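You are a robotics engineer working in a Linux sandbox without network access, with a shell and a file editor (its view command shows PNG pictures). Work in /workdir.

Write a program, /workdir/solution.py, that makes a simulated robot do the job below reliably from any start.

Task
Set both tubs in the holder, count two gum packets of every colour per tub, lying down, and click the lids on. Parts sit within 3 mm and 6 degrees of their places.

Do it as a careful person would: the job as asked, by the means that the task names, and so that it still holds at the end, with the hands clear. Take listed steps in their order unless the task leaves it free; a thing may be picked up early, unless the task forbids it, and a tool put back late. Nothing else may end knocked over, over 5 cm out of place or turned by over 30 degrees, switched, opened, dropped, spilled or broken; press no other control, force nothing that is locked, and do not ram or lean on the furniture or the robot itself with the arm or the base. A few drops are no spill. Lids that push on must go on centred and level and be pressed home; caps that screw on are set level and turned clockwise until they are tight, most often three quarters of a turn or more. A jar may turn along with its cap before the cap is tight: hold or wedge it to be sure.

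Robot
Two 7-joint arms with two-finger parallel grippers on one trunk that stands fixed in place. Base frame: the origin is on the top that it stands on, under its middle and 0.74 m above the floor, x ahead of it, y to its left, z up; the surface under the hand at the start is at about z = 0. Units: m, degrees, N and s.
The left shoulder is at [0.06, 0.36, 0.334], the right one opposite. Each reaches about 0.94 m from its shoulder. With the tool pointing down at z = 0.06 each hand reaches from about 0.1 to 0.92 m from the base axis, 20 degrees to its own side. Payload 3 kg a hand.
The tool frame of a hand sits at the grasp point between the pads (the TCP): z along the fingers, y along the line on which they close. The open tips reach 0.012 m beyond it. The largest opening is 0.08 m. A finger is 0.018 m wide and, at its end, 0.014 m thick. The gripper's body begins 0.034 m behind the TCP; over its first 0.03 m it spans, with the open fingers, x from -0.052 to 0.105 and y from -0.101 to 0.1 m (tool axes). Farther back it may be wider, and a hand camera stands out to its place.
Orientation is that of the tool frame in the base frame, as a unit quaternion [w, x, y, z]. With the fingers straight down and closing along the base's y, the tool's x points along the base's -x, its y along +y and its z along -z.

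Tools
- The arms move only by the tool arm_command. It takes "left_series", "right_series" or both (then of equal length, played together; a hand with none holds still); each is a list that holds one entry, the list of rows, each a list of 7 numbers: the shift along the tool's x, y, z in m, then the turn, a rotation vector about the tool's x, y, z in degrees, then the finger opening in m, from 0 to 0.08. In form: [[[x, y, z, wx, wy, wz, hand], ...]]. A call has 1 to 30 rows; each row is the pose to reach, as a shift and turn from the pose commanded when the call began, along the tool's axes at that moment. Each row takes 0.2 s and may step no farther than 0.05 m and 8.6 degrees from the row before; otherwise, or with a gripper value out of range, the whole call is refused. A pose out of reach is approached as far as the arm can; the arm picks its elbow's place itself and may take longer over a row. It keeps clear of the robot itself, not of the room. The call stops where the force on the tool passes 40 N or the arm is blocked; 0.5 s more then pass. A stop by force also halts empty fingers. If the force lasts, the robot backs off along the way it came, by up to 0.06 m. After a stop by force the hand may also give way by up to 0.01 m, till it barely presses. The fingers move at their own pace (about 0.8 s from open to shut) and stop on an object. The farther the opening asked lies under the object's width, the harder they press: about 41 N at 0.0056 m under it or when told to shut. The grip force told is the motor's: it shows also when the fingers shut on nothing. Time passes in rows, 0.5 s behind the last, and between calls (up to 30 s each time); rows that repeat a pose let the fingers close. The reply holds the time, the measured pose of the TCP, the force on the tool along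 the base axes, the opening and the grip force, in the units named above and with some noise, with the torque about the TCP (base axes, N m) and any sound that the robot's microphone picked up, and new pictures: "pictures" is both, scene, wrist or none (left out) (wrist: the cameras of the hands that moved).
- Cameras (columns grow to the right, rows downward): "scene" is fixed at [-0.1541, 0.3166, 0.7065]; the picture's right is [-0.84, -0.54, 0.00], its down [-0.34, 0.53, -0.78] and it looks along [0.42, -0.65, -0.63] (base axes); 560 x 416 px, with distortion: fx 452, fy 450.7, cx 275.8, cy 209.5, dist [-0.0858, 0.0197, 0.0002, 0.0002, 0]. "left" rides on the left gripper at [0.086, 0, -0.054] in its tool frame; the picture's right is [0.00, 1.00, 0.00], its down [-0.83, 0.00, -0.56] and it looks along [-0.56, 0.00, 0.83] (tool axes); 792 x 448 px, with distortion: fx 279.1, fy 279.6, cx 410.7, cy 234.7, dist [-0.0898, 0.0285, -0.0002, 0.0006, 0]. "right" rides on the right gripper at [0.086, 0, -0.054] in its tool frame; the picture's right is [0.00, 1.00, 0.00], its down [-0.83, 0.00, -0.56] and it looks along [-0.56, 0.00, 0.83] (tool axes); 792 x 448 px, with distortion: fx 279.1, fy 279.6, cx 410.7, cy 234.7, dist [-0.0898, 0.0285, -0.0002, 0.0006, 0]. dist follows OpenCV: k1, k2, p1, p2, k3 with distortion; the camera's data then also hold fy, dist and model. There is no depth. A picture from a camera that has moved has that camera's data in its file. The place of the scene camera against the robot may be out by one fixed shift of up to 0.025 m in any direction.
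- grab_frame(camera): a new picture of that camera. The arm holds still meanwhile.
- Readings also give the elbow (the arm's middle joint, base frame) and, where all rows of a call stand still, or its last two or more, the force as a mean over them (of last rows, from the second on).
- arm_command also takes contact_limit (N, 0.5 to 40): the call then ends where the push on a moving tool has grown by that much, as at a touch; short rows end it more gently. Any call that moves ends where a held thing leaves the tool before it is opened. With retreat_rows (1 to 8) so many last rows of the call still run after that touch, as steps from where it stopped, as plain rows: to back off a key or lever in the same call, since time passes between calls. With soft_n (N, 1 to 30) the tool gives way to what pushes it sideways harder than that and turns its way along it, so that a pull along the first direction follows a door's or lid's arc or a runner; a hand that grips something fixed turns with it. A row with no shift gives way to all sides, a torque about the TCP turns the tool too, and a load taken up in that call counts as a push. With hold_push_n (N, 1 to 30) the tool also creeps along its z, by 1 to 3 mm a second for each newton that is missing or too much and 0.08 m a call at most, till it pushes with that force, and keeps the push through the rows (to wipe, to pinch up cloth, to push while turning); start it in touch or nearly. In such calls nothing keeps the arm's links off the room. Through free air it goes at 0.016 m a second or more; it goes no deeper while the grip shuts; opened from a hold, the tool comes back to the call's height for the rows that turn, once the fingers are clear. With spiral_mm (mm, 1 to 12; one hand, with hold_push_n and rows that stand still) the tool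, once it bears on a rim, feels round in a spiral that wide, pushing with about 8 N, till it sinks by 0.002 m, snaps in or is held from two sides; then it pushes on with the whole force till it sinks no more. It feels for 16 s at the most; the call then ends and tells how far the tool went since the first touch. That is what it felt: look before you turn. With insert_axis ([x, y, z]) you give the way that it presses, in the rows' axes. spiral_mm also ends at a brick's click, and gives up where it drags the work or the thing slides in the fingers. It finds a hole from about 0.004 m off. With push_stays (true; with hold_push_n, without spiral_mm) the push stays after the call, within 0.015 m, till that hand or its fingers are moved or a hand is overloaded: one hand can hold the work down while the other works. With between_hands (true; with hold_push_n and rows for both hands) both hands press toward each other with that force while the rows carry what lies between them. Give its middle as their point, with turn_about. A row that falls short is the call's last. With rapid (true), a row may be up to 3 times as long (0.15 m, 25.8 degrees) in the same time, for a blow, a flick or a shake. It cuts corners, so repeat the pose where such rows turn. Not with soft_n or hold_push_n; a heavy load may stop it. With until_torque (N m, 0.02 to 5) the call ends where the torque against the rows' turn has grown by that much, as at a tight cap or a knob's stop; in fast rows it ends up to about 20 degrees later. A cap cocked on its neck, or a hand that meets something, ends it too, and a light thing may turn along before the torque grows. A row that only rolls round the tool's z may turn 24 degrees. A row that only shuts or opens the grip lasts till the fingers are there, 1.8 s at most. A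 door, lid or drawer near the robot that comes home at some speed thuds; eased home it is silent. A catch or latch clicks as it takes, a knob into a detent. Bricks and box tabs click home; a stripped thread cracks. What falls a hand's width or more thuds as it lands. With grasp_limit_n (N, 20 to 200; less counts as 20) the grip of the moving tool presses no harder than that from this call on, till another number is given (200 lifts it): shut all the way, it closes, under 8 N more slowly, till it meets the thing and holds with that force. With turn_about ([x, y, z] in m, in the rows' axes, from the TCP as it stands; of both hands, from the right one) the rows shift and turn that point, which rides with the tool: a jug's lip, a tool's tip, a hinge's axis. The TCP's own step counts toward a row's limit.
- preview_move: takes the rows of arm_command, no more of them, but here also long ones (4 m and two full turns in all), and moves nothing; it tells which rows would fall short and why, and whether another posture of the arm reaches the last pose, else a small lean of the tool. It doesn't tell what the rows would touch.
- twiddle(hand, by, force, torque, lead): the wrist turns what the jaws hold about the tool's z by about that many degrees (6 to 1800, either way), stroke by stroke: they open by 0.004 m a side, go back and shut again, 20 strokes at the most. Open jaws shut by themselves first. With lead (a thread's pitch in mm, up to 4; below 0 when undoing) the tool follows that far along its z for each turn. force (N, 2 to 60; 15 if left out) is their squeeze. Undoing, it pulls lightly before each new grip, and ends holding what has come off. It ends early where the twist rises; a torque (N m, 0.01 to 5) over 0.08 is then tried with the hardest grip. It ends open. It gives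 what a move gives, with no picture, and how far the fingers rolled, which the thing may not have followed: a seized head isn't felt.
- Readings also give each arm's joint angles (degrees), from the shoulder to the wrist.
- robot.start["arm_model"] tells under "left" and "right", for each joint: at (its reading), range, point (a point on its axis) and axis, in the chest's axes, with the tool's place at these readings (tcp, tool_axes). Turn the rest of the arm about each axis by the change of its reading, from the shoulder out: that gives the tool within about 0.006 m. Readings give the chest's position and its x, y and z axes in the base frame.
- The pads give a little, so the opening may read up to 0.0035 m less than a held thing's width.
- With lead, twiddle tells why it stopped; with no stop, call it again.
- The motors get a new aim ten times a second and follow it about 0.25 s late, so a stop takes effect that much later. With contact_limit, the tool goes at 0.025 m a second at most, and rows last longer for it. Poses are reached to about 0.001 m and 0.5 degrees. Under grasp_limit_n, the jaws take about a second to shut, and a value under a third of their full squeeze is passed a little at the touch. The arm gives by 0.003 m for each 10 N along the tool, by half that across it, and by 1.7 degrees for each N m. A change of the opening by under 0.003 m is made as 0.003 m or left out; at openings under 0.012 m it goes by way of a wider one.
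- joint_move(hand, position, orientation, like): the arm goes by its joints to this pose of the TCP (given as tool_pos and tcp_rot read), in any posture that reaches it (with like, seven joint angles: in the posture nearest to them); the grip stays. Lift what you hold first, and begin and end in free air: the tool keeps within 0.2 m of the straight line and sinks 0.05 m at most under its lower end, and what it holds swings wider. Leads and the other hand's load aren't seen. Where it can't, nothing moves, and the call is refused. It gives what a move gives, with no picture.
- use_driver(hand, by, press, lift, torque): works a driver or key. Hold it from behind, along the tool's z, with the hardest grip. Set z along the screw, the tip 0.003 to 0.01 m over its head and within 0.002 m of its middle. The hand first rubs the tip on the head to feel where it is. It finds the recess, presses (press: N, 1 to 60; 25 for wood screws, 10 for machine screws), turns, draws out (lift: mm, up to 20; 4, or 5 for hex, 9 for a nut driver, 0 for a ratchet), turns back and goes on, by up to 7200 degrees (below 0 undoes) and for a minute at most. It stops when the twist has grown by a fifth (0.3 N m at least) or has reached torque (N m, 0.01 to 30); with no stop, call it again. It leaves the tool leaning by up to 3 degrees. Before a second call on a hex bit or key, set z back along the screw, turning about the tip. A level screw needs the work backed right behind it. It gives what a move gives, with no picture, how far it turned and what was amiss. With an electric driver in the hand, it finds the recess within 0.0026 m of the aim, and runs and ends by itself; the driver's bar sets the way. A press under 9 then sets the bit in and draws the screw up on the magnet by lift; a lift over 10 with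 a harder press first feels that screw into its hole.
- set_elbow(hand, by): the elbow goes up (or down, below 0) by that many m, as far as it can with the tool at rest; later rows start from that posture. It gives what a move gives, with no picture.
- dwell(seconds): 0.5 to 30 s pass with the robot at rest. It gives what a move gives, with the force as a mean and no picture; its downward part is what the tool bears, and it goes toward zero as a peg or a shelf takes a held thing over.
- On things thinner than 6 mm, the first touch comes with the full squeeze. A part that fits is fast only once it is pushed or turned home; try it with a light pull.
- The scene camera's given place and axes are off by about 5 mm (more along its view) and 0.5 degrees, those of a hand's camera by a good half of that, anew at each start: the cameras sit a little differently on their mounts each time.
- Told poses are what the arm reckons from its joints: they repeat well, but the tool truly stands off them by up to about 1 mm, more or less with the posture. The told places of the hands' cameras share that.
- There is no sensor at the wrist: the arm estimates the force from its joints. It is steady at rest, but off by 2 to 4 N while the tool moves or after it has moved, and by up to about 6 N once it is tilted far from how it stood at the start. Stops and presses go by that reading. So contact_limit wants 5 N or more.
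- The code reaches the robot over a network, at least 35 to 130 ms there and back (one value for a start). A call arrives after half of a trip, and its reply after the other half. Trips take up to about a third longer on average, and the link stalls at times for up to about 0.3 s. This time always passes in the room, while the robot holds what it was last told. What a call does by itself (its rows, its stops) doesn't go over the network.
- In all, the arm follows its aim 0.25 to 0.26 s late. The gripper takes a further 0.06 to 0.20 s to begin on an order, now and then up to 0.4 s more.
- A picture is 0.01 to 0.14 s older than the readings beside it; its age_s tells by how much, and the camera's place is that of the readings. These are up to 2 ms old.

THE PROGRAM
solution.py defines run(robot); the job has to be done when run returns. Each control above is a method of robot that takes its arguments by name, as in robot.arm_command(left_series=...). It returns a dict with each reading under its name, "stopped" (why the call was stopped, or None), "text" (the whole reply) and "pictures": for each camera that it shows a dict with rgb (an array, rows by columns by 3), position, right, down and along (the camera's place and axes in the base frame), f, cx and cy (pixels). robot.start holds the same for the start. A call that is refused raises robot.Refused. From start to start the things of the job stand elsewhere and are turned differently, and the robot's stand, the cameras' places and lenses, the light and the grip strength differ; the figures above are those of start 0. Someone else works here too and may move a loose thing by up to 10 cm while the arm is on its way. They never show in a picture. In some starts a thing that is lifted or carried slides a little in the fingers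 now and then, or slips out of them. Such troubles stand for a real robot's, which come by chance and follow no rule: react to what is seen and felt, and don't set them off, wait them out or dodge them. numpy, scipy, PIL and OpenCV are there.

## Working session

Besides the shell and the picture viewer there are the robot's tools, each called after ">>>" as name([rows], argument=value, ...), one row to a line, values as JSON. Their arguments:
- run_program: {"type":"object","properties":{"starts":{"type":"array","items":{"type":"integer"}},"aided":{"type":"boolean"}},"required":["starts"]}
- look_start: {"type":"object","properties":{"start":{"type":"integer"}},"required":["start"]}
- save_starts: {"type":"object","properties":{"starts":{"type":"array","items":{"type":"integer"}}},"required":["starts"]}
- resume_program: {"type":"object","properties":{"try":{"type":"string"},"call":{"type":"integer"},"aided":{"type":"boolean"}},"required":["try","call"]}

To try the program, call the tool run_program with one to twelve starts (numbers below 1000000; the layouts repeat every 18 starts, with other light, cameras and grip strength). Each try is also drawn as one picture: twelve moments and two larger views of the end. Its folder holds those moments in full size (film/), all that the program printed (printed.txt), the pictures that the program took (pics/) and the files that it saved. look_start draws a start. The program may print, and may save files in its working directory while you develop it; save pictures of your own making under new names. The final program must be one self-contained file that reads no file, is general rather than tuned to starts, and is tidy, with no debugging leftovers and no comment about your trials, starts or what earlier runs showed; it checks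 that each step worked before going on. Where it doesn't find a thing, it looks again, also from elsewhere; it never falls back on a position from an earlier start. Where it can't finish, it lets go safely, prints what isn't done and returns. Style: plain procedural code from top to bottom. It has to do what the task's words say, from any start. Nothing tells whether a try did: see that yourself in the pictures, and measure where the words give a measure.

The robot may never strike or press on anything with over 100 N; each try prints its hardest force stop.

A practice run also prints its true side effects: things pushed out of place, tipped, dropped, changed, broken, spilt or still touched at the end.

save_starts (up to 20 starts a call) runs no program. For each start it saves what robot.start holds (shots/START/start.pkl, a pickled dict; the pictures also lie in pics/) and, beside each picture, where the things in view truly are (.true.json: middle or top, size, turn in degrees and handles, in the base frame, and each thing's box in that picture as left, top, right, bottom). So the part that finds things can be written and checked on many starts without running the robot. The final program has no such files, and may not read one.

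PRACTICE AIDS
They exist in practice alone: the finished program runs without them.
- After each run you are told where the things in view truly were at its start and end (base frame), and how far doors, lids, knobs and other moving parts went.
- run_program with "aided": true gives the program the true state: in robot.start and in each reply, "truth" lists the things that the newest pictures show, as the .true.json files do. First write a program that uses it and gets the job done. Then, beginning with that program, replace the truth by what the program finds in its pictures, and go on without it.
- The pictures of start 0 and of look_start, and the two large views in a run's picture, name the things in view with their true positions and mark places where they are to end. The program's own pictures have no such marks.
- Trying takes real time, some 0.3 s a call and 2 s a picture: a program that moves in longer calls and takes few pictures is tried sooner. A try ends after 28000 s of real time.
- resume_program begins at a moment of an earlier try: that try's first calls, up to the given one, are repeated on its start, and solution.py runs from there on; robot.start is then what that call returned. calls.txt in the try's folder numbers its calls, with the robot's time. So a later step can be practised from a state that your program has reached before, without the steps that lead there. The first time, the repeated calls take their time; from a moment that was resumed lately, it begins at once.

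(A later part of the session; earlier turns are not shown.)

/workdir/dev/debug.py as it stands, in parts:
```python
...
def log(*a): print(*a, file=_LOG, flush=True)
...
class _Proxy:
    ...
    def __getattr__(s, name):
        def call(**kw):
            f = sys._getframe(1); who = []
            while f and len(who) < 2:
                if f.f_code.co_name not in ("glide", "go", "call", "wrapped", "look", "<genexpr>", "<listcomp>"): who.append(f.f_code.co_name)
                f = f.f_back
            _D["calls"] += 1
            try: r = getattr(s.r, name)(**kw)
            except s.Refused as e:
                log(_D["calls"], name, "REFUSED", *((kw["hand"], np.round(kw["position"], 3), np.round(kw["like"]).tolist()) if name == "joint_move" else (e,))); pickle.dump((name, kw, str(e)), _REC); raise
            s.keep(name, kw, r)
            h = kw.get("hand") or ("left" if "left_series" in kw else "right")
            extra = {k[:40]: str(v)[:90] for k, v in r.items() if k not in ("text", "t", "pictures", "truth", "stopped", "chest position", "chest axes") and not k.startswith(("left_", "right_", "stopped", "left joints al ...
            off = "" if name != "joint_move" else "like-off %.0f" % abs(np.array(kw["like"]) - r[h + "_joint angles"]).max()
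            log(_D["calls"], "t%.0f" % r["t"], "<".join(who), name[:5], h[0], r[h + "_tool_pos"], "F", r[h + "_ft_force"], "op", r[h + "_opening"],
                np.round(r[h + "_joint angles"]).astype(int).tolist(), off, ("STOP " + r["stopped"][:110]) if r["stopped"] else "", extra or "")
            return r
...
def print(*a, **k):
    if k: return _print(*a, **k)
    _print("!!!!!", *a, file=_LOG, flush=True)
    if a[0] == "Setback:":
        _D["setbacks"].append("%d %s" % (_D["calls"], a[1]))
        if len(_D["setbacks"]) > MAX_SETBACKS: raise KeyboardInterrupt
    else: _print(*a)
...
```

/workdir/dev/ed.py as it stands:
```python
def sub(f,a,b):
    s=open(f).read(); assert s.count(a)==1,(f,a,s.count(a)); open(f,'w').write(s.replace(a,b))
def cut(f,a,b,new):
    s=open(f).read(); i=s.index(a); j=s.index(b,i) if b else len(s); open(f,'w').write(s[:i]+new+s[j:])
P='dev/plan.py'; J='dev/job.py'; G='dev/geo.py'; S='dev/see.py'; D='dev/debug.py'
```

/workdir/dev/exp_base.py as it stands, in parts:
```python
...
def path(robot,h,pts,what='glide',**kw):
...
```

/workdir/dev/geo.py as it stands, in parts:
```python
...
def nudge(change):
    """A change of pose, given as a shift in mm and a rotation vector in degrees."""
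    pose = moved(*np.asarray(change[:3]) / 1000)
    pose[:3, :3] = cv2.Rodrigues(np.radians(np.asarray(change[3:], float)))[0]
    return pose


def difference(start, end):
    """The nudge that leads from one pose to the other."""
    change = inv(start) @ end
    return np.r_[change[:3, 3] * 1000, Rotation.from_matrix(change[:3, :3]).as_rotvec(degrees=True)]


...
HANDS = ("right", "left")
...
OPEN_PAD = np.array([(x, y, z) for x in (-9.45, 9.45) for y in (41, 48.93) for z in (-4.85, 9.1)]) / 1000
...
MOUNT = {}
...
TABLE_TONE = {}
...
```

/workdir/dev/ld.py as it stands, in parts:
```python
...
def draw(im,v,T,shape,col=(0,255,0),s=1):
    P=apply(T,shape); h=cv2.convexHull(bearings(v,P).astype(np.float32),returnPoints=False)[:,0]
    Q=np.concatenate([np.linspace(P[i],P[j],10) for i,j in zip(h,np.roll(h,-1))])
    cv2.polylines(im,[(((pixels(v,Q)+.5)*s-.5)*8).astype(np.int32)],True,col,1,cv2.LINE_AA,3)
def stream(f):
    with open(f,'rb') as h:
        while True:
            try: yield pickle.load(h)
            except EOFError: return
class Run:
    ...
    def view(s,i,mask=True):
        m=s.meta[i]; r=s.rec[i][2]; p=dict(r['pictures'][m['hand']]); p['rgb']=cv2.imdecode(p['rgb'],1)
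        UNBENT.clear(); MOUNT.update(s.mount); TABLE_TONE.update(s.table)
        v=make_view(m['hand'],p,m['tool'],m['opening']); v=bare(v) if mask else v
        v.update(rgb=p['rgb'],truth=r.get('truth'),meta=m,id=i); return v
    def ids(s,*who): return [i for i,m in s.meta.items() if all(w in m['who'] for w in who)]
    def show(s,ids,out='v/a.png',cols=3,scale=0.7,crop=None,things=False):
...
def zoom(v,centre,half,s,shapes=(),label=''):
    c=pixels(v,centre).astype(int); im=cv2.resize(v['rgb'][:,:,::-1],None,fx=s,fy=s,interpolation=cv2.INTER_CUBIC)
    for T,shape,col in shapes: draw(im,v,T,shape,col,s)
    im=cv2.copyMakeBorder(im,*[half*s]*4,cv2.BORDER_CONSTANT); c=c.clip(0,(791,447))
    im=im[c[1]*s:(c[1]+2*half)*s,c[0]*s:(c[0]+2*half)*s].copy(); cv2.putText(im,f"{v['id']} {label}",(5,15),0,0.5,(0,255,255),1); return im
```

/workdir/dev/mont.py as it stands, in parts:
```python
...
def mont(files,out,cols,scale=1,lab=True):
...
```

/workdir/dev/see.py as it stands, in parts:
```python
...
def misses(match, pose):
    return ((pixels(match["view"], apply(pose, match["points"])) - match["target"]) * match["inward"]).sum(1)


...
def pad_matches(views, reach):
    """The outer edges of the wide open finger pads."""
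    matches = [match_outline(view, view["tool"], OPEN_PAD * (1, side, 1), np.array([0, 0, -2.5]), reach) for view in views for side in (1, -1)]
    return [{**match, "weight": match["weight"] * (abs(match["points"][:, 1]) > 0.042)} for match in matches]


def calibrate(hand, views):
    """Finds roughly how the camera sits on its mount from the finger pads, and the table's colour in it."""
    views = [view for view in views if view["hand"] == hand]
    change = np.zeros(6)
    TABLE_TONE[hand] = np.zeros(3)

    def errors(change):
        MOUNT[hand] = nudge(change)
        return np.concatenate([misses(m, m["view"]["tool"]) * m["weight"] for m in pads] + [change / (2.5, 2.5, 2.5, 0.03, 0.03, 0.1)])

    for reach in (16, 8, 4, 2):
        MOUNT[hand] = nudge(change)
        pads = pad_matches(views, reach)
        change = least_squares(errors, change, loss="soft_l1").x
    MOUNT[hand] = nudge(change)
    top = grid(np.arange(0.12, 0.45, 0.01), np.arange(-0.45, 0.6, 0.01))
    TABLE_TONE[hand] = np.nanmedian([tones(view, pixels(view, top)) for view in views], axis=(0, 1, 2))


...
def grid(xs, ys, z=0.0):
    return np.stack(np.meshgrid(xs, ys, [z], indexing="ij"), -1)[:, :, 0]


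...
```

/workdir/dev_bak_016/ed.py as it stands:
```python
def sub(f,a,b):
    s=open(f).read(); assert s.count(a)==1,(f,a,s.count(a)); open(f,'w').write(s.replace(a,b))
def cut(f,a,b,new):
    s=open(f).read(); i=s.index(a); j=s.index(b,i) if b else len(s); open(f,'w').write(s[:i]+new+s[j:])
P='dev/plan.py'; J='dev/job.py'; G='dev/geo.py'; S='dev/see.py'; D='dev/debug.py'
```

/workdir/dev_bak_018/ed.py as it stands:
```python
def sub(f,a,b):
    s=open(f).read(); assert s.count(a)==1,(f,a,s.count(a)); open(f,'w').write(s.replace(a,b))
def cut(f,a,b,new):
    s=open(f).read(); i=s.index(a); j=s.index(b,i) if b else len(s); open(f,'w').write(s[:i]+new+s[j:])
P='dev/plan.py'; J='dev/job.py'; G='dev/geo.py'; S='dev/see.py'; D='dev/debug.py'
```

View /workdir/v/a.png

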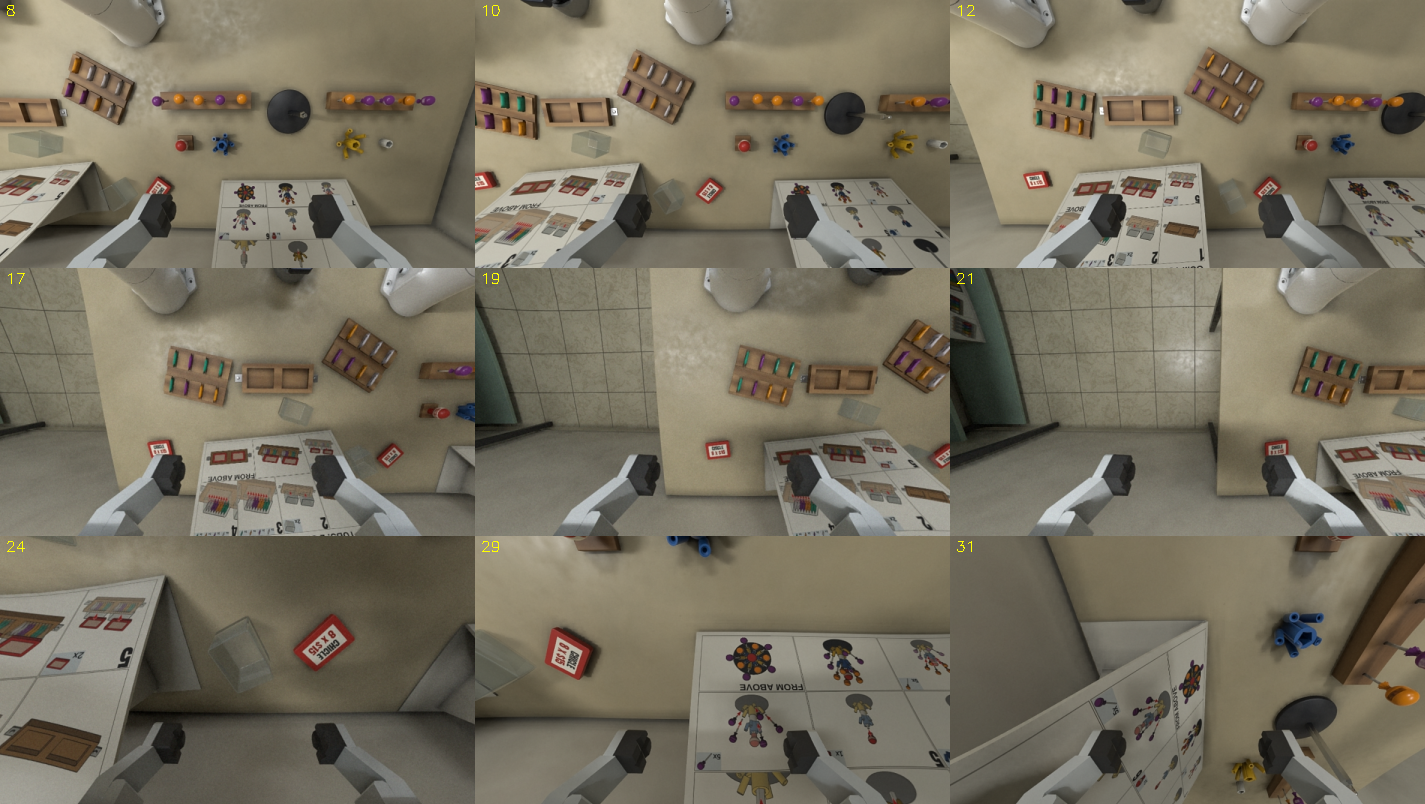

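```bash
cd /workdir; cat > dev/t26.py <<'E'
from ld import *
R=Run('020_start166'); ims=[]
vs=[R.view(i,False) for i in R.ids('survey')[:3]]
for mount in (np.zeros(6),np.array([-0.4005,0.4841,5.0893,0.0085,-0.0121,-4.1647])):
    MOUNT['left']=nudge(mount)
    for v in vs:
        s=2; im=cv2.resize(v['rgb'][:,:,::-1],None,fx=s,fy=s,interpolation=cv2.INTER_CUBIC)
        for side in (1,-1): draw(im,v,v['tool'],OPEN_PAD*(1,side,1),s=s)
        ims.append(im[300*s:420*s,200*s:620*s])
mont(ims,'v/a.png',2)
E
python3 dev/t26.py; grep -h "== tune" runs/01[468]_*/log.txt runs/020_*/log.txt | python3 -c "
import sys,re,numpy as np
A=np.array([[float(x) for g in re.findall(r'\[([^\]]*)\]',l) for x in g.split()] for l in sys.stdin]); np.set_printoptions(precision=2,suppress=True,linewidth=160)
print(len(A)); print(np.percentile(A,[0,2,16,50,84,98,100],axis=0)); print(np.percentile(abs(A[:,:6]-A[:,6:]),[50,90,98,100],axis=0))"
```

```text
88
[[-4.87 -5.27 -5.95 -0.   -0.01 -4.16 -4.56 -4.66 -6.15 -0.82 -0.84 -2.43]
 [-3.67 -3.88 -5.66 -0.   -0.01 -0.43 -4.21 -3.89 -5.66 -0.67 -0.62 -0.98]
 [-1.6  -1.65 -2.79 -0.   -0.   -0.18 -2.36 -2.28 -2.98 -0.44 -0.08 -0.3 ]
 [ 0.02  0.39  0.36  0.    0.    0.02 -0.48 -0.29  0.27 -0.23  0.21 -0.04]
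 [ 1.52  2.08  4.09  0.    0.    0.22  1.36  1.33  4.48  0.03  0.53  0.16]
 [ 3.18  3.52  7.8   0.01  0.01  0.38  3.23  2.98  7.62  0.26  1.15  0.26]
 [ 3.75  4.41  8.35  0.01  0.01  0.53  4.45  3.37  8.29  0.9   2.13  0.69]]
[[1.21 0.92 0.28 0.24 0.3  0.13]
 [3.19 2.39 0.94 0.52 0.64 0.41]
 [4.12 3.03 2.23 0.79 1.15 0.93]
 [4.3  3.93 6.58 0.9  2.14 1.74]]
```

View /workdir/v/a.png

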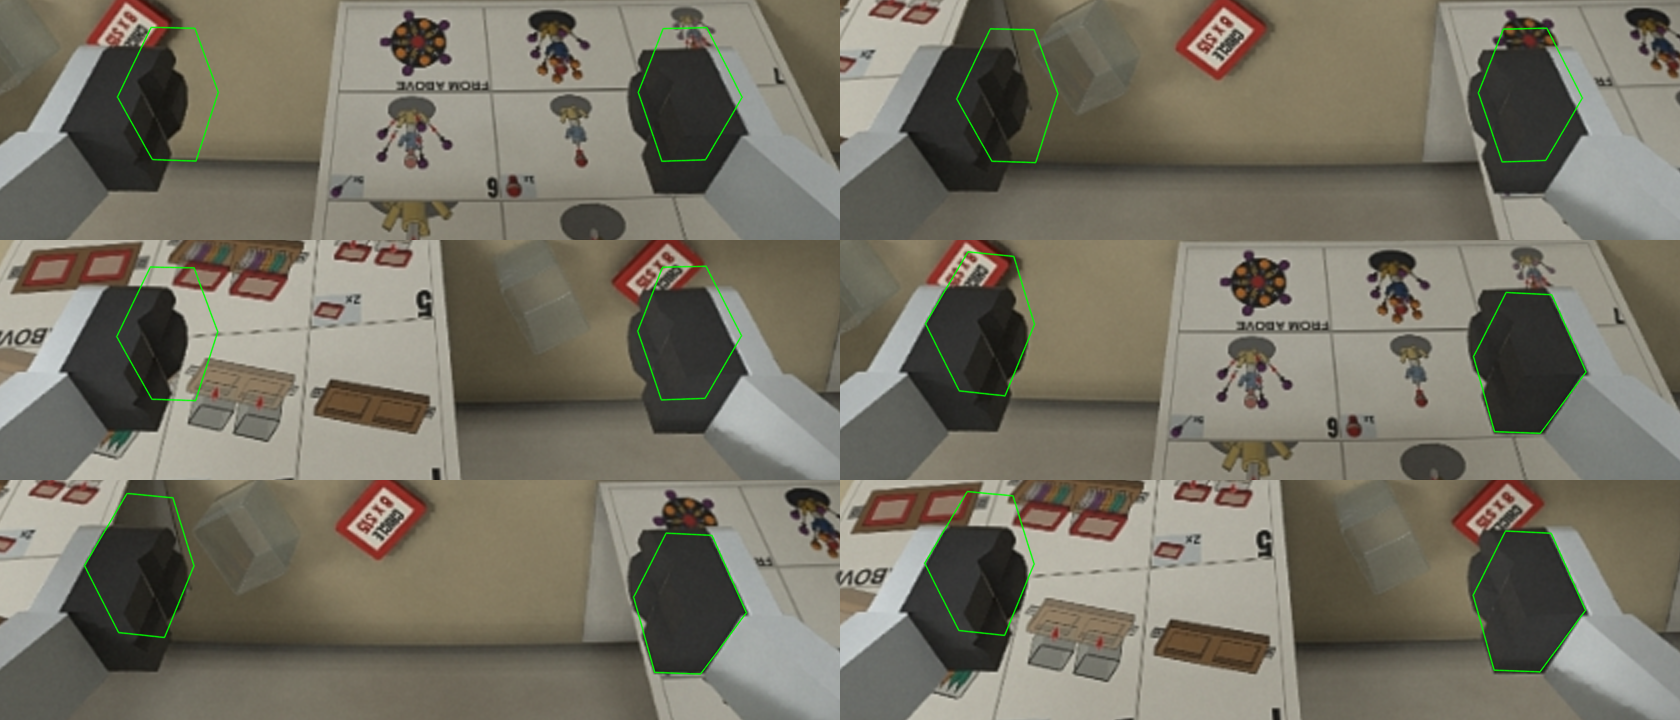

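```bash
cd /workdir; cat /tmp/c.txt | grep -v "ok \|ease " | tr '\n' ' '; python3 - <<'E'
exec(open('dev/ed.py').read())
cut(S,'def calibrate(hand, views):','    top = grid(np.arange(0.12','''def fit_pads(hand, views, change):
    """Moves the camera on its mount, from this change on, till the pads' edges fit; also gives how well they do."""
    def errors(change):
        MOUNT[hand] = nudge(change)
        return np.concatenate([misses(m, m["view"]["tool"]) * m["weight"] for m in pads] + [change / (2.5, 2.5, 2.5, 0.03, 0.03, 0.1)])

    for reach in (10, 4, 2):
        MOUNT[hand] = nudge(change)
        pads = pad_matches(views, reach)
        change = least_squares(errors, change, loss="soft_l1", xtol=1e-2, ftol=1e-3).x
    MOUNT[hand] = nudge(change)
    return change, sum((m["weight"] * (abs(misses(m, m["view"]["tool"])) < 1)).sum() for m in pads)


def calibrate(hand, views):
    """Finds roughly how the camera sits on its mount from the finger pads, and the table's colour in it."""
    views = [view for view in views if view["hand"] == hand]
    TABLE_TONE[hand] = np.zeros(3)
    fits = [fit_pads(hand, views, np.array([x, y, z, 0, 0, 0.0])) for x in (-4, 0, 4) for y in (-4, 0, 4) for z in (-6, 0, 6)]
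    MOUNT[hand] = nudge(max(fits, key=lambda fit: fit[1])[0])
''')
E
cat > dev/t27.py <<'E'
from ld import *
import re
for d in sorted(glob.glob('/workdir/runs/01[468]_*')+glob.glob('/workdir/runs/020_*'))[int(sys.argv[1])::2]:
    try: R=Run(os.path.basename(d))
    except Exception: continue
    old={l.split()[2]:np.array([float(x) for g in re.findall(r'\[([^\]]*)\]',l) for x in g.split()]) for l in open(d+'/log.txt') if l.startswith('== tune')}
    vs=[R.view(i,False) for i in R.ids('survey')[:6]]
    for h in HANDS:
        if h not in old: continue
        t=time.time(); calibrate(h,vs); c=difference(np.eye(4),MOUNT[h]); t=time.time()-t
        v=[x for x in vs if x['hand']==h]; tt=TABLE_TONE[h]; TABLE_TONE[h]=np.zeros(3); s=fit_pads(h,v,c)[1]; s0=fit_pads(h,v,old[h][:6])[1]
        if abs(c-old[h][:6]).max()>0.3 or s<150: print(os.path.basename(d),h,c,'%.0f'%s,'old',old[h][:6],'%.0f'%s0,'fine',old[h][6:],'%.1fs'%t)
E
export OMP_NUM_THREADS=1; (python3 dev/t27.py 0 > /tmp/a.txt & python3 dev/t27.py 1 > /tmp/b.txt; wait); cat /tmp/a.txt /tmp/b.txt | cut -c1-230
```

```text
1     11s 2     10s 3     10s 4     6s 7     11s 8     64s 9     15s 10     8s 11     4s 12     8s 14     10s 17     9s 014_start111 right [ 1.5   -0.592  8.906  0.     0.009  0.131] 207 old [-3.331 -4.269  1.433  0.005  0.004  0.03 ] 101 fine [ 0.55  -0.344  4.461  0.901 -0.843  0.152] 1.6s
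016_start137 right [ 2.587 -1.529  6.404  0.005  0.007  0.361] 240 old [-2.286 -5.274 -1.3    0.005  0.006  0.069] 103 fine [-2.193 -2.936  5.284 -0.434  1.301 -0.41 ] 1.6s
018_start145 right [-0.963  2.037  1.673 -0.    -0.004 -0.044] 185 old [-1.226  2.198  2.093 -0.001 -0.003 -0.059] 184 fine [-2.247  2.095  2.201 -0.128  0.084 -0.083] 1.8s
020_start164 left [3.525 1.297 3.329 0.    0.001 0.29 ] 211 old [ 3.464  0.976  3.169  0.002 -0.002  0.003] 211 fine [ 3.07   2.959  3.11   0.194 -0.031 -0.02 ] 1.7s
020_start166 left [ 3.851 -1.275  7.683  0.    -0.002 -0.088] 245 old [-0.401  0.484  5.089  0.009 -0.012 -4.165] 148 fine [-4.556 -1.492  7.037 -0.351  2.126 -2.429] 1.5s
```

```bash
cd /workdir; sed -i 's/"chest position", "chest axes")/"chest position", "chest axes", "head pan, tilt")/' dev/debug.py; for s in 163 164 165 167 171 172 176; do echo "-- $s"; grep "== DROP\|== found\|!!!!!" runs/020_start$s/log.txt | sed "s/'//g; s/green/g/g; s/orange/o/g; s/purple/p/g; s/white/w/g; s/, //g" | grep -v "is not in the" | cut -c1-150; done
```

```text
-- 163
== DROP g 0.62 (0.3057 -0.1758 0.1497 y37.3)
== found g (0.3074 -0.1771 -0.0009 y36.9) 0.40664421292603947 err[2.4 1.9 -1.4 mm -0.1 deg tilt 90] [[g][]] 6s
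== DROP p 0.97 (0.3277 -0.0724 0.1352 y1.0)
== found p None None  [[ggowwp][]] 57s
== DROP o 0.95 (0.2951 0.0227 0.1341 y0.8)
== found o None None  [[ggowwpop][ggo]] 57s
== DROP p 0.36 (0.3145 -0.2246 0.1504 y38.1)
== found flat p (0.2885 -0.2062 -0.0009 y37.5) 0.7520817094091056 err[2.5 2.8 -0.9 mm 0.5 deg tilt 0] [[ggowwpop][ggowwpo]] 6s
!!!!! Both tubs are filled and closed.
-- 164
!!!!! Setback: the tub does not go into its pocket
== DROP g 0.02 (0.3039 -0.2763 0.1497 y145.3)
== found flat g (0.2908 -0.2968 0.0140 y104.8) 0.68825135364645 err[0.8 -0.8 -1.0 mm -1.2 deg tilt 180] [[g][]] 6s
== DROP p 0.00 (0.3164 0.2010 0.1500 y169.6)
== found p (0.3291 0.1973 0.0083 y169.5) 0.5010604847189053 err[-0.9 0.3 -0.2 mm 0.5 deg tilt 90] [[ggoww][]] 8s
== DROP o 0.00 (0.3678 -0.3275 0.1499 y143.6)
== found flat o (0.3596 -0.3390 0.0156 y153.4) 0.6713095482610428 err[1.6 0.0 0.6 mm 0.4 deg tilt 180] [[ggowwpop][g]] 8s
== DROP p 0.91 (0.2994 -0.0977 0.1351 y0.5)
== found p None None  [[ggowwpop][gowwpp]] 53s
!!!!! Setback: a flat g is not where it was
== found flat g (0.2970 -0.2862 0.0133 y106.5) 0.7112433874025578 err[1.0 -0.2 -1.7 mm -0.5 deg tilt 180] [[ggowwpop][gowwpp]] 6s
!!!!! Both tubs are filled and closed.
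-- 165
== found tub (0.0606 0.1701 0.0000 y63.1) 0.3539904265974959 err[-2.4 2.1 0.0 mm -2.9 deg tilt 0] [[]None] 3s
== DROP g 0.91 (0.3376 0.0122 0.1355 y179.8)
== found g None None  [[gg][]] 54s
== DROP o 0.78 (0.3587 0.0048 0.1352 y0.1)
== found o None None  [[ggowwpo][]] 56s
== DROP w 0.49 (0.3145 0.2615 0.1494 y178.0)
== found flat w (0.2472 0.3061 0.0020 y154.5) 0.6450016982693264 err[4.2 -1.9 2.0 mm -1.5 deg tilt 180] [[ggowwpop][ggo]] 7s
!!!!! Both tubs are filled and closed.
-- 167
== DROP g 0.81 (0.2934 -0.0779 0.1351 y0.3)
== found g None None  [[gg][]] 43s
== DROP o 0.47 (0.2748 -0.1819 0.1494 y173.2)
== found o (0.2766 -0.1802 -0.0023 y175.0) 0.4083579732105136 err[1.6 1.8 -2.8 mm 2.0 deg tilt 90] [[ggowwp][]] 8s
== DROP o 0.37 (0.2605 0.1059 0.1501 y178.3)
== found flat o (0.2773 0.1989 0.0145 y8.3) 0.7842819188804668 err[1.3 -0.1 -0.5 mm 1.3 deg tilt 180] [[ggowwpop][gg]] 7s
!!!!! Setback: a o has been moved
== DROP p 0.81 (0.2487 0.0121 0.1354 y179.9)
== found p None None  [[ggowwpop][ggowwpp]] 48s
== found lid (0.3978 -0.4086 0.0000 y27.6) 0.9110442818826543  [[ggowwpop][ggowwppo]] 1s
!!!!! Both tubs are filled and closed.
-- 171
== DROP g 0.94 (0.3137 -0.0615 0.1345 y0.2)
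== found g None None  [[gg][]] 43s
== DROP o 0.74 (0.3147 -0.1085 0.1353 y179.9)
== found o None None  [[ggowwpo][]] 55s
== DROP w 0.45 (0.3218 0.0458 0.1500 y172.6)
== found flat w (0.3233 0.0467 0.0009 y32.3) 0.6606627705737135 err[5.3 100.7 -11.1 mm 32.3 deg tilt 180] [[ggowwpop][ggo]] 8s
!!!!! Setback: the left hand was held up
!!!!! Setback: a lid is lost
!!!!! Setback: the lid does not go on
!!!!! Setback: the lid does not go on
!!!!! Setback: the lid does not go on
!!!!! Setback: the lid does not go on
!!!!! Setback: the lid does not go on
!!!!! Setback: the lid does not go on
!!!!! Setback: the lid does not go on
!!!!! Setback: the lid does not go on
!!!!! Setback: the lid does not go on
!!!!! Setback: the lid does not go on
!!!!! Setback: the lid does not go on
!!!!! Not done: a lid is not on; a lid is not on
-- 172
== DROP g 0.00 (0.2689 -0.4414 0.1499 y171.4)
== found flat g (0.2388 -0.4469 0.0138 y171.7) 0.7388920920235771 err[2.8 -0.9 -0.2 mm -0.3 deg tilt 175] [[g][]] 6s
== DROP p 0.00 (0.3322 0.0891 0.1494 y25.8)
== found p (0.3348 0.0898 0.0081 y28.9) 0.47698975066351335 err[-0.2 -1.2 -0.4 mm 2.9 deg tilt 90] [[ggoww][]] 8s
== DROP o 0.94 (0.3419 -0.0662 0.1348 y0.3)
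== found o None None  [[ggowwpop][go]] 55s
== DROP p 0.36 (0.2757 -0.2730 0.1504 y175.5)
== found p (0.2769 -0.2718 0.0145 y177.0) 0.5250239777221775 err[-0.1 -0.8 -0.0 mm 2.0 deg tilt 90] [[ggowwpop][gowwpo]] 8s
!!!!! Setback: a flat g is not where it was
== found flat g (0.2902 -0.4383 0.0132 y174.0) 0.67389135188367 err[-1.8 -0.3 -0.8 mm -2.0 deg tilt 176] [[ggowwpop][gowwpop]] 6s
!!!!! Both tubs are filled and closed.
-- 176
== DROP g 0.91 (0.2502 -0.1485 0.1345 y0.3)
== found g None None  [[gg][]] 41s
== DROP o 0.97 (0.2671 -0.1339 0.1346 y0.3)
== found o None None  [[ggowwpo][]] 55s
== DROP w 0.16 (0.3124 0.2005 0.1497 y0.1)
== found w (0.3110 0.1773 0.0074 y89.1) 0.5418698390042691 err[-8.0 68.3 -1.1 mm 89.1 deg tilt 90] [[ggowwpop][ggo]] 8s
!!!!! Setback: a w is not where it was
== found w (0.3093 0.1772 0.0013 y86.0) 0.6136837911363395 err[-9.7 68.2 -7.2 mm 86.0 deg tilt 90] [[ggowwpop][ggo]] 8s
!!!!! Setback: no w can be reached
!!!!! Setback: no w can be reached
!!!!! Setback: no w can be reached
!!!!! Setback: no w can be reached
!!!!! Setback: no w can be reached
!!!!! Setback: no w can be reached
!!!!! Setback: no w can be reached
!!!!! Not done: a w packet is missing from a tub; a lid is not on
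```

```bash
cd /workdir; dev/lg 020_start164 92 152 150 | sed "s/{'head.*//" | grep -v "seat_tub<keep" | cut -c1-120| head -44
```

```text
93 t182 lower<seat_tub l [0.3211, -0.0831, 0.0837] F [-1.7, -3.2, 2.3] op 0.0568 [48, 21, 10, 134, -8, 25, -25]  STOP r2
94 t183 lower<seat_tub l [0.3212, -0.0833, 0.0837] F [-2.1, -2.8, 1.2] op 0.0568 [48, 21, 11, 134, -8, 26, -25]  STOP r3
97 t186 lower<seat_tub l [0.3212, -0.0832, 0.0831] F [-2.4, -2.3, 1.6] op 0.0568 [48, 21, 10, 134, -9, 26, -24]  STOP r4
98 t187 lower<seat_tub l [0.3212, -0.0832, 0.0831] F [-1.6, -1.4, 1.6] op 0.0568 [48, 21, 10, 134, -9, 25, -24]  STOP r3
101 t190 lower<seat_tub l [0.3214, -0.0849, 0.0831] F [-1.1, -2.4, 2.3] op 0.0568 [48, 21, 11, 134, -9, 26, -24]  STOP r
102 t191 lower<seat_tub l [0.3214, -0.0845, 0.0831] F [-1.6, -2.1, 2.4] op 0.0568 [48, 21, 11, 134, -9, 26, -24]  STOP r
105 t194 lower<seat_tub l [0.3195, -0.0833, 0.0829] F [-1.5, -3.0, 2.4] op 0.0568 [48, 21, 11, 134, -9, 25, -24]  STOP r
106 t195 lower<seat_tub l [0.3195, -0.0833, 0.0828] F [-0.4, -1.8, 2.2] op 0.0568 [48, 21, 11, 134, -9, 25, -24]  STOP r
109 t198 lower<seat_tub l [0.322, -0.0829, 0.083] F [-3.9, -3.3, 2.0] op 0.0568 [47, 21, 11, 134, -9, 26, -24]  STOP r3 
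110 t200 lower<seat_tub l [0.3219, -0.0828, 0.083] F [-4.1, -4.9, 3.1] op 0.0568 [47, 21, 12, 134, -9, 26, -24]  STOP r3
113 t203 lower<seat_tub l [0.3214, -0.0804, 0.0842] F [-1.0, -3.8, 1.3] op 0.0568 [47, 20, 11, 135, -10, 25, -24]  STOP 
114 t204 lower<seat_tub l [0.3211, -0.0807, 0.0837] F [-0.7, -4.2, 0.6] op 0.0568 [47, 20, 11, 135, -10, 24, -23]  STOP 
117 t207 lower<seat_tub l [0.3218, -0.0853, 0.0823] F [-2.1, -0.7, 2.7] op 0.0568 [47, 21, 12, 133, -10, 27, -24]  STOP 
118 t208 lower<seat_tub l [0.3218, -0.0854, 0.0824] F [-1.1, 2.0, 2.9] op 0.0568 [47, 21, 12, 133, -10, 27, -24]  STOP r
121 t211 lower<seat_tub l [0.3204, -0.0825, 0.082] F [-1.6, -5.5, 2.4] op 0.0568 [46, 21, 12, 135, -10, 24, -24]  STOP r
122 t212 lower<seat_tub l [0.3204, -0.0825, 0.082] F [-1.0, -6.3, 2.8] op 0.0568 [46, 21, 12, 135, -10, 24, -24]  STOP r
125 t216 lower<seat_tub l [0.3214, -0.0812, 0.0833] F [-0.8, -3.2, 1.2] op 0.0568 [46, 21, 12, 134, -9, 26, -24]  STOP r
126 t217 lower<seat_tub l [0.3213, -0.0815, 0.0826] F [-0.5, -4.3, 0.6] op 0.0568 [46, 21, 12, 134, -10, 26, -24]  STOP 
129 t220 lower<seat_tub l [0.3208, -0.0845, 0.0814] F [-1.4, -0.2, 0.5] op 0.0568 [47, 21, 12, 134, -11, 27, -23]  STOP 
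130 t221 lower<seat_tub l [0.3204, -0.0841, 0.0814] F [-0.7, -1.1, 1.4] op 0.0568 [46, 21, 12, 134, -10, 26, -23]  STOP 
133 t224 lower<seat_tub l [0.3218, -0.0848, 0.0815] F [-3.1, -1.0, 2.5] op 0.0568 [46, 21, 13, 134, -10, 26, -24]  STOP 
134 t225 lower<seat_tub l [0.3218, -0.0847, 0.0814] F [-1.8, -1.8, 3.4] op 0.0568 [46, 21, 13, 134, -10, 26, -24]  STOP 
137 t228 lower<seat_tub l [0.321, -0.0803, 0.0825] F [-0.6, -3.6, -0.4] op 0.0568 [46, 21, 12, 135, -11, 24, -23]  STOP 
138 t230 lower<seat_tub l [0.321, -0.0808, 0.0822] F [-1.7, -3.5, 0.7] op 0.0568 [46, 21, 12, 135, -11, 25, -23]  STOP r
141 t233 lower<seat_tub l [0.3217, -0.0796, 0.0833] F [-1.8, -2.6, 1.9] op 0.0568 [45, 21, 13, 135, -10, 25, -24]  STOP 
142 t234 lower<seat_tub l [0.3211, -0.0811, 0.0827] F [-2.0, -4.7, 0.9] op 0.0568 [45, 21, 13, 135, -11, 25, -23]  STOP 
145 t237 lower<seat_tub l [0.3205, -0.0844, 0.0812] F [-1.5, 0.0, 1.2] op 0.0568 [46, 21, 13, 134, -11, 26, -23]  STOP r
146 t238 lower<seat_tub l [0.3205, -0.0846, 0.0812] F [-2.3, 1.4, 2.7] op 0.0568 [46, 22, 13, 133, -11, 27, -23]  STOP r
149 t241 lower<seat_tub l [0.3219, -0.0864, 0.0824] F [-1.6, 2.3, 4.3] op 0.0568 [45, 22, 13, 133, -10, 27, -23]  STOP r
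150 t242 lower<seat_tub l [0.322, -0.0862, 0.0823] F [-4.4, 2.2, 3.0] op 0.0568 [45, 22, 14, 133, -10, 26, -23]  STOP r2
!!!!! Setback: the tub does not go into its pocket
152 t244 rise<keep_trying l [0.3221, -0.0876, 0.1504] F [-0.1, -2.3, 1.0] op 0.0568 [43, 12, 16, 134, -6, 34, -26]   
===== set_down left
```

```bash
cd /workdir; dev/lg 020_start164 84 94 170 | sed "s/{'head.*//" ; python3 - <<'E'
import sys; sys.path.insert(0,'dev')
from ld import *
rec=list(stream('runs/020_start164/rec.pkl'))
for i in list(range(86,95))+[150,152,154,156]:
    n,k,r=rec[i]
    print(i,r['left_tool_pos'],[(t['centre'],t['yaw'],t.get('tilt')) for t in r.get('truth') or [] if t['name'].endswith('tub')])
R=Run('020_start164'); R.show([i for i in R.meta if 84<=i<=92]+[i for i in R.meta if 152<=i<=170][:3],scale=0.6,things=True)
E
```

```text
84 t166 come_down<take l [0.4276, -0.0638, 0.0863] F [-1.0, -1.9, 1.7] op 0.08 [38, 26, 11, 124, -9, 30, -154]   
85 t167 snap<come_down l [0.4276, -0.0634, 0.0864] F [-0.9, -1.5, 1.4] op 0.08 [38, 26, 11, 125, -9, 30, -154]   
     refit tub True [0.64] (0.4270 -0.0627 0.0000 y150.4) moved 0.2 err[-1.0 1.3 0.0 mm -0.6 deg tilt 0] 0.0s
86 t170 take<fetch l [0.4261, -0.0629, 0.0513] F [-1.7, -1.6, 0.7] op 0.08 [40, 30, 9, 124, -9, 26, -154]   
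87 t171 shut<take l [0.4262, -0.0629, 0.0515] F [-1.7, -1.5, 0.8] op 0.0576 [40, 30, 9, 124, -9, 26, -154]   
88 t172 take<fetch l [0.4263, -0.0627, 0.0637] F [-1.6, -1.4, 0.1] op 0.0576 [39, 28, 9, 125, -9, 27, -154]   
89 t174 rise<take l [0.4257, -0.0623, 0.1398] F [-0.9, -2.6, 0.6] op 0.0568 [36, 19, 12, 126, -6, 36, -156]   
90 t178 hop<travel joint l [0.3202, -0.0823, 0.1503] F [-1.3, -1.5, -0.3] op 0.0568 [47, 11, 12, 135, -4, 34, -28] like-off 1  
91 t179 snap<seat_tub l [0.3201, -0.0822, 0.1501] F [-1.5, -1.6, -0.2] op 0.0568 [47, 11, 12, 135, -4, 34, -27]   
     hold err[0.1 -2.2 24.1 mm -0.5 deg tilt 1]
92 t180 seat_tub<keep_trying l [0.3212, -0.0833, 0.0836] F [-1.2, -2.7, 5.4] op 0.0568 [48, 21, 10, 134, -8, 26, -25]   
93 t182 lower<seat_tub l [0.3211, -0.0831, 0.0837] F [-1.7, -3.2, 2.3] op 0.0568 [48, 21, 10, 134, -8, 25, -25]  STOP r2 touch 
94 t183 lower<seat_tub l [0.3212, -0.0833, 0.0837] F [-2.1, -2.8, 1.2] op 0.0568 [48, 21, 11, 134, -8, 26, -25]  STOP r3 touch 
86 [0.4261, -0.0629, 0.0513] [([0.321, 0.022, 0.041], 90.0, 0), ([0.428, -0.064, 0.033], 151.0, 0)]
87 [0.4262, -0.0629, 0.0515] [([0.321, 0.022, 0.041], 90.0, 0), ([0.428, -0.064, 0.033], 151.0, 0)]
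88 [0.4263, -0.0627, 0.0637] [([0.321, 0.022, 0.041], 90.0, 0), ([0.428, -0.064, 0.045], 151.0, 0)]
89 [0.4257, -0.0623, 0.1398] [([0.321, 0.022, 0.041], 90.0, 0), ([0.427, -0.063, 0.097], 151.0, 1)]
90 [0.3202, -0.0823, 0.1503] [([0.321, 0.022, 0.041], 90.0, 0), ([0.32, -0.08, 0.107], -90.0, 1)]
91 [0.3201, -0.0822, 0.1501] [([0.321, 0.022, 0.041], 90.0, 0), ([0.32, -0.08, 0.107], -89.0, 1)]
92 [0.3212, -0.0833, 0.0836] [([0.321, 0.022, 0.041], 90.0, 0), ([0.321, -0.081, 0.041], -90.0, 0)]
93 [0.3211, -0.0831, 0.0837] [([0.321, 0.022, 0.041], 90.0, 0), ([0.321, -0.081, 0.041], -90.0, 0)]
94 [0.3212, -0.0833, 0.0837] [([0.321, 0.022, 0.041], 90.0, 0), ([0.321, -0.081, 0.041], -90.0, 0)]
150 [0.322, -0.0862, 0.0823] [([0.321, 0.022, 0.041], 90.0, 0), ([0.321, -0.084, 0.043], -90.0, 2)]
152 [0.3221, -0.0876, 0.1504] [([0.321, 0.022, 0.041], 90.0, 0), ([0.322, -0.085, 0.111], -90.0, 2)]
154 [0.2007, -0.0992, 0.082] [([0.321, 0.022, 0.041], 90.0, 0), ([0.204, -0.099, 0.042], 180.0, 3)]
156 [0.2012, -0.0995, 0.0763] [([0.321, 0.022, 0.041], 90.0, 0), ([0.203, -0.099, 0.033], 179.0, 0)]
```

View /workdir/v/a.png

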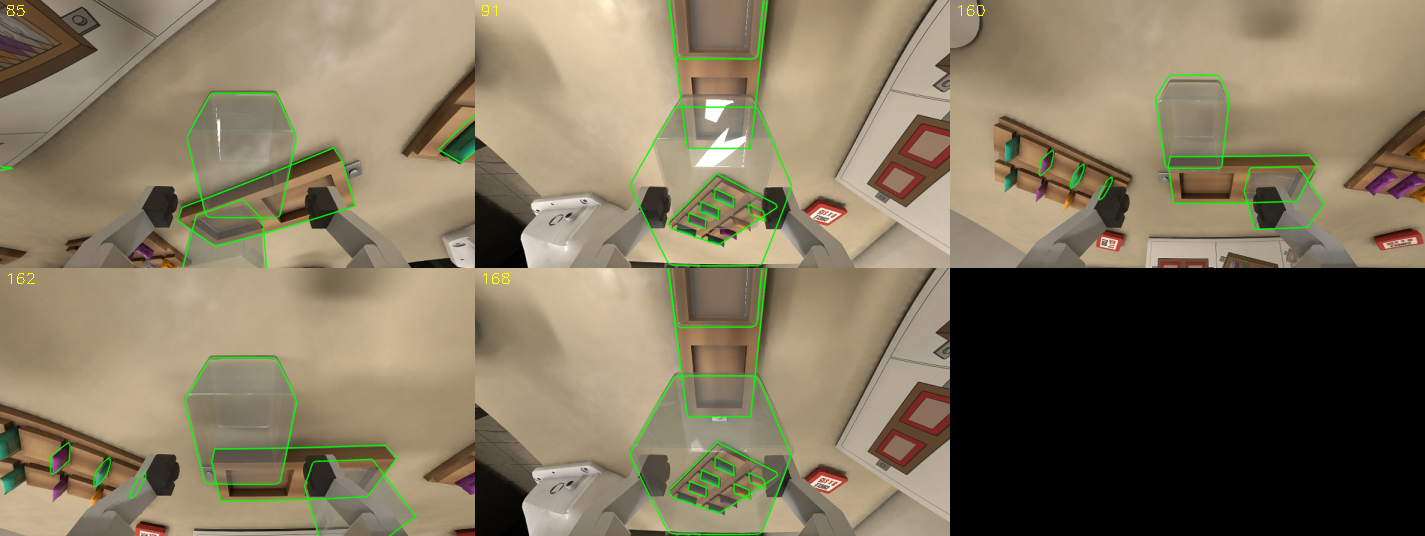

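```bash
cd /workdir; dev/lg 020_start171 655 700 175 | sed "s/{'head.*//" | grep -v "hop<travel\|snap<views\|snap<survey" | head -40; python3 - <<'E'
import sys; sys.path.insert(0,'dev')
from ld import *
R=Run('020_start176'); a=[i for i in R.ids('find_again') if i>496][:2]+[i for i in R.meta if 512<=i<=519]
ims=[]
for i in a[:4]:
    v=R.view(i); ims.append(zoom(v,np.array([0.311,0.177,0.015]),70,3))
R=Run('020_start171'); a=[i for i in R.meta if 640<=i<=690]; print(a)
for i in a[-7:-3]:
    v=R.view(i); ims.append(zoom(v,np.array([0.32,-0.08,0.05]),105,2))
mont(ims,'v/a.png',4)
E
```

```text
655 t1248 let_go<add_packet l [0.321, -0.1819, 0.0576] F [-0.4, -1.9, 1.2] op 0.0253 [48, 36, 15, 112, -3, 37, 64]   
656 t1249 add_packet<keep_trying l [0.3211, -0.1824, 0.1254] F [-0.1, 0.2, -0.8] op 0.0253 [47, 28, 17, 113, -1, 43, 64]   
657 t1250 snap<add_packet l [0.3211, -0.1824, 0.1253] F [0.0, 0.2, -0.8] op 0.0282 [47, 28, 17, 113, -1, 43, 64]   
     in tub [(-26, 2, 8, 0, 0), (-24, 12, 39, 63, 118), (-11, -5, 14, -64, 22), (-5, 1, 27, 0, 111), (3, 2, 24, 0, 111), (10, 4, 21, 3, 111), (24, 3, 8, 0, 180)]
     in tub [(-32, -1, 15, 1, 90), (-24, 1, 15, 1, 90), (-16, 2, 15, 1, 90), (6, 3, 15, 0, 90), (14, 2, 15, 0, 90), (22, 1, 15, 0, 90), (31, 1, 15, 0, 90)]
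===== close_tub
== come_down ('lid', '(0.4629 0.0103 0.0000 y100.8)', ('left', (0.08, 0, 0, 0, 0, 0.0), 0), (0.3), 'None')
659 t1255 snap<come_down l [0.4631, 0.0099, 0.1399] F [0.7, -1.0, 1.1] op 0.0797 [32, 15, 8, 131, -4, 34, -36]   
     refit lid True [0.87] (0.4607 0.0118 0.0000 y102.0) moved 2.6  0.0s
660 t1256 come_down<take l [0.4605, 0.0125, 0.0538] F [1.2, 0.8, 0.8] op 0.0797 [34, 26, 6, 130, -7, 24, -32]   
661 t1257 snap<come_down l [0.4604, 0.0125, 0.0538] F [1.2, 0.8, 0.7] op 0.0797 [34, 26, 6, 130, -7, 24, -32]   
     refit lid True [0.62] (0.4597 0.0123 0.0000 y101.9) moved 1.1  0.0s
662 t1260 take<fetch l [0.4597, 0.0117, 0.0207] F [-0.8, -0.4, 0.2] op 0.0797 [35, 32, 5, 129, -8, 20, -31]   
663 t1261 shut<take l [0.4597, 0.0117, 0.0205] F [-1.4, -0.7, 0.1] op 0.0573 [35, 32, 5, 129, -8, 20, -31]   
664 t1262 take<fetch l [0.4596, 0.0116, 0.0328] F [-0.2, -0.2, -0.1] op 0.0573 [34, 30, 6, 129, -8, 21, -31]   
665 t1264 rise<take l [0.4595, 0.0128, 0.14] F [-0.3, 0.1, 0.3] op 0.0573 [32, 15, 9, 132, -4, 34, -34]   
667 t1266 snap<measure_hold l [0.3209, -0.0776, 0.1353] F [1.0, 0.4, 0.3] op 0.0573 [45, 13, 14, 136, -6, 32, -26]   
     hold 
     lid hold [ 1.6499  0.      0.      0.     -0.4881  0.    ] [0.83] 
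668 t1267 close_tub<keep_trying l [0.3179, -0.0769, 0.1042] F [0.3, 0.2, 0.6] op 0.0454 [46, 17, 13, 136, -8, 28, -24]  STOP r4 the held thing left the tool; the commanded pos
!!!!! Setback: the left hand was held up
669 t1268 rise<keep_trying l [0.3177, -0.0762, 0.1499] F [0.3, 0.4, 0.6] op 0.0 [44, 11, 15, 136, -5, 34, -26]   
!!!!! Setback: the lid is not in the left hand
===== find_again
[640, 642, 644, 657, 659, 661, 667, 671, 673, 675, 678, 680, 682, 687, 689]
```

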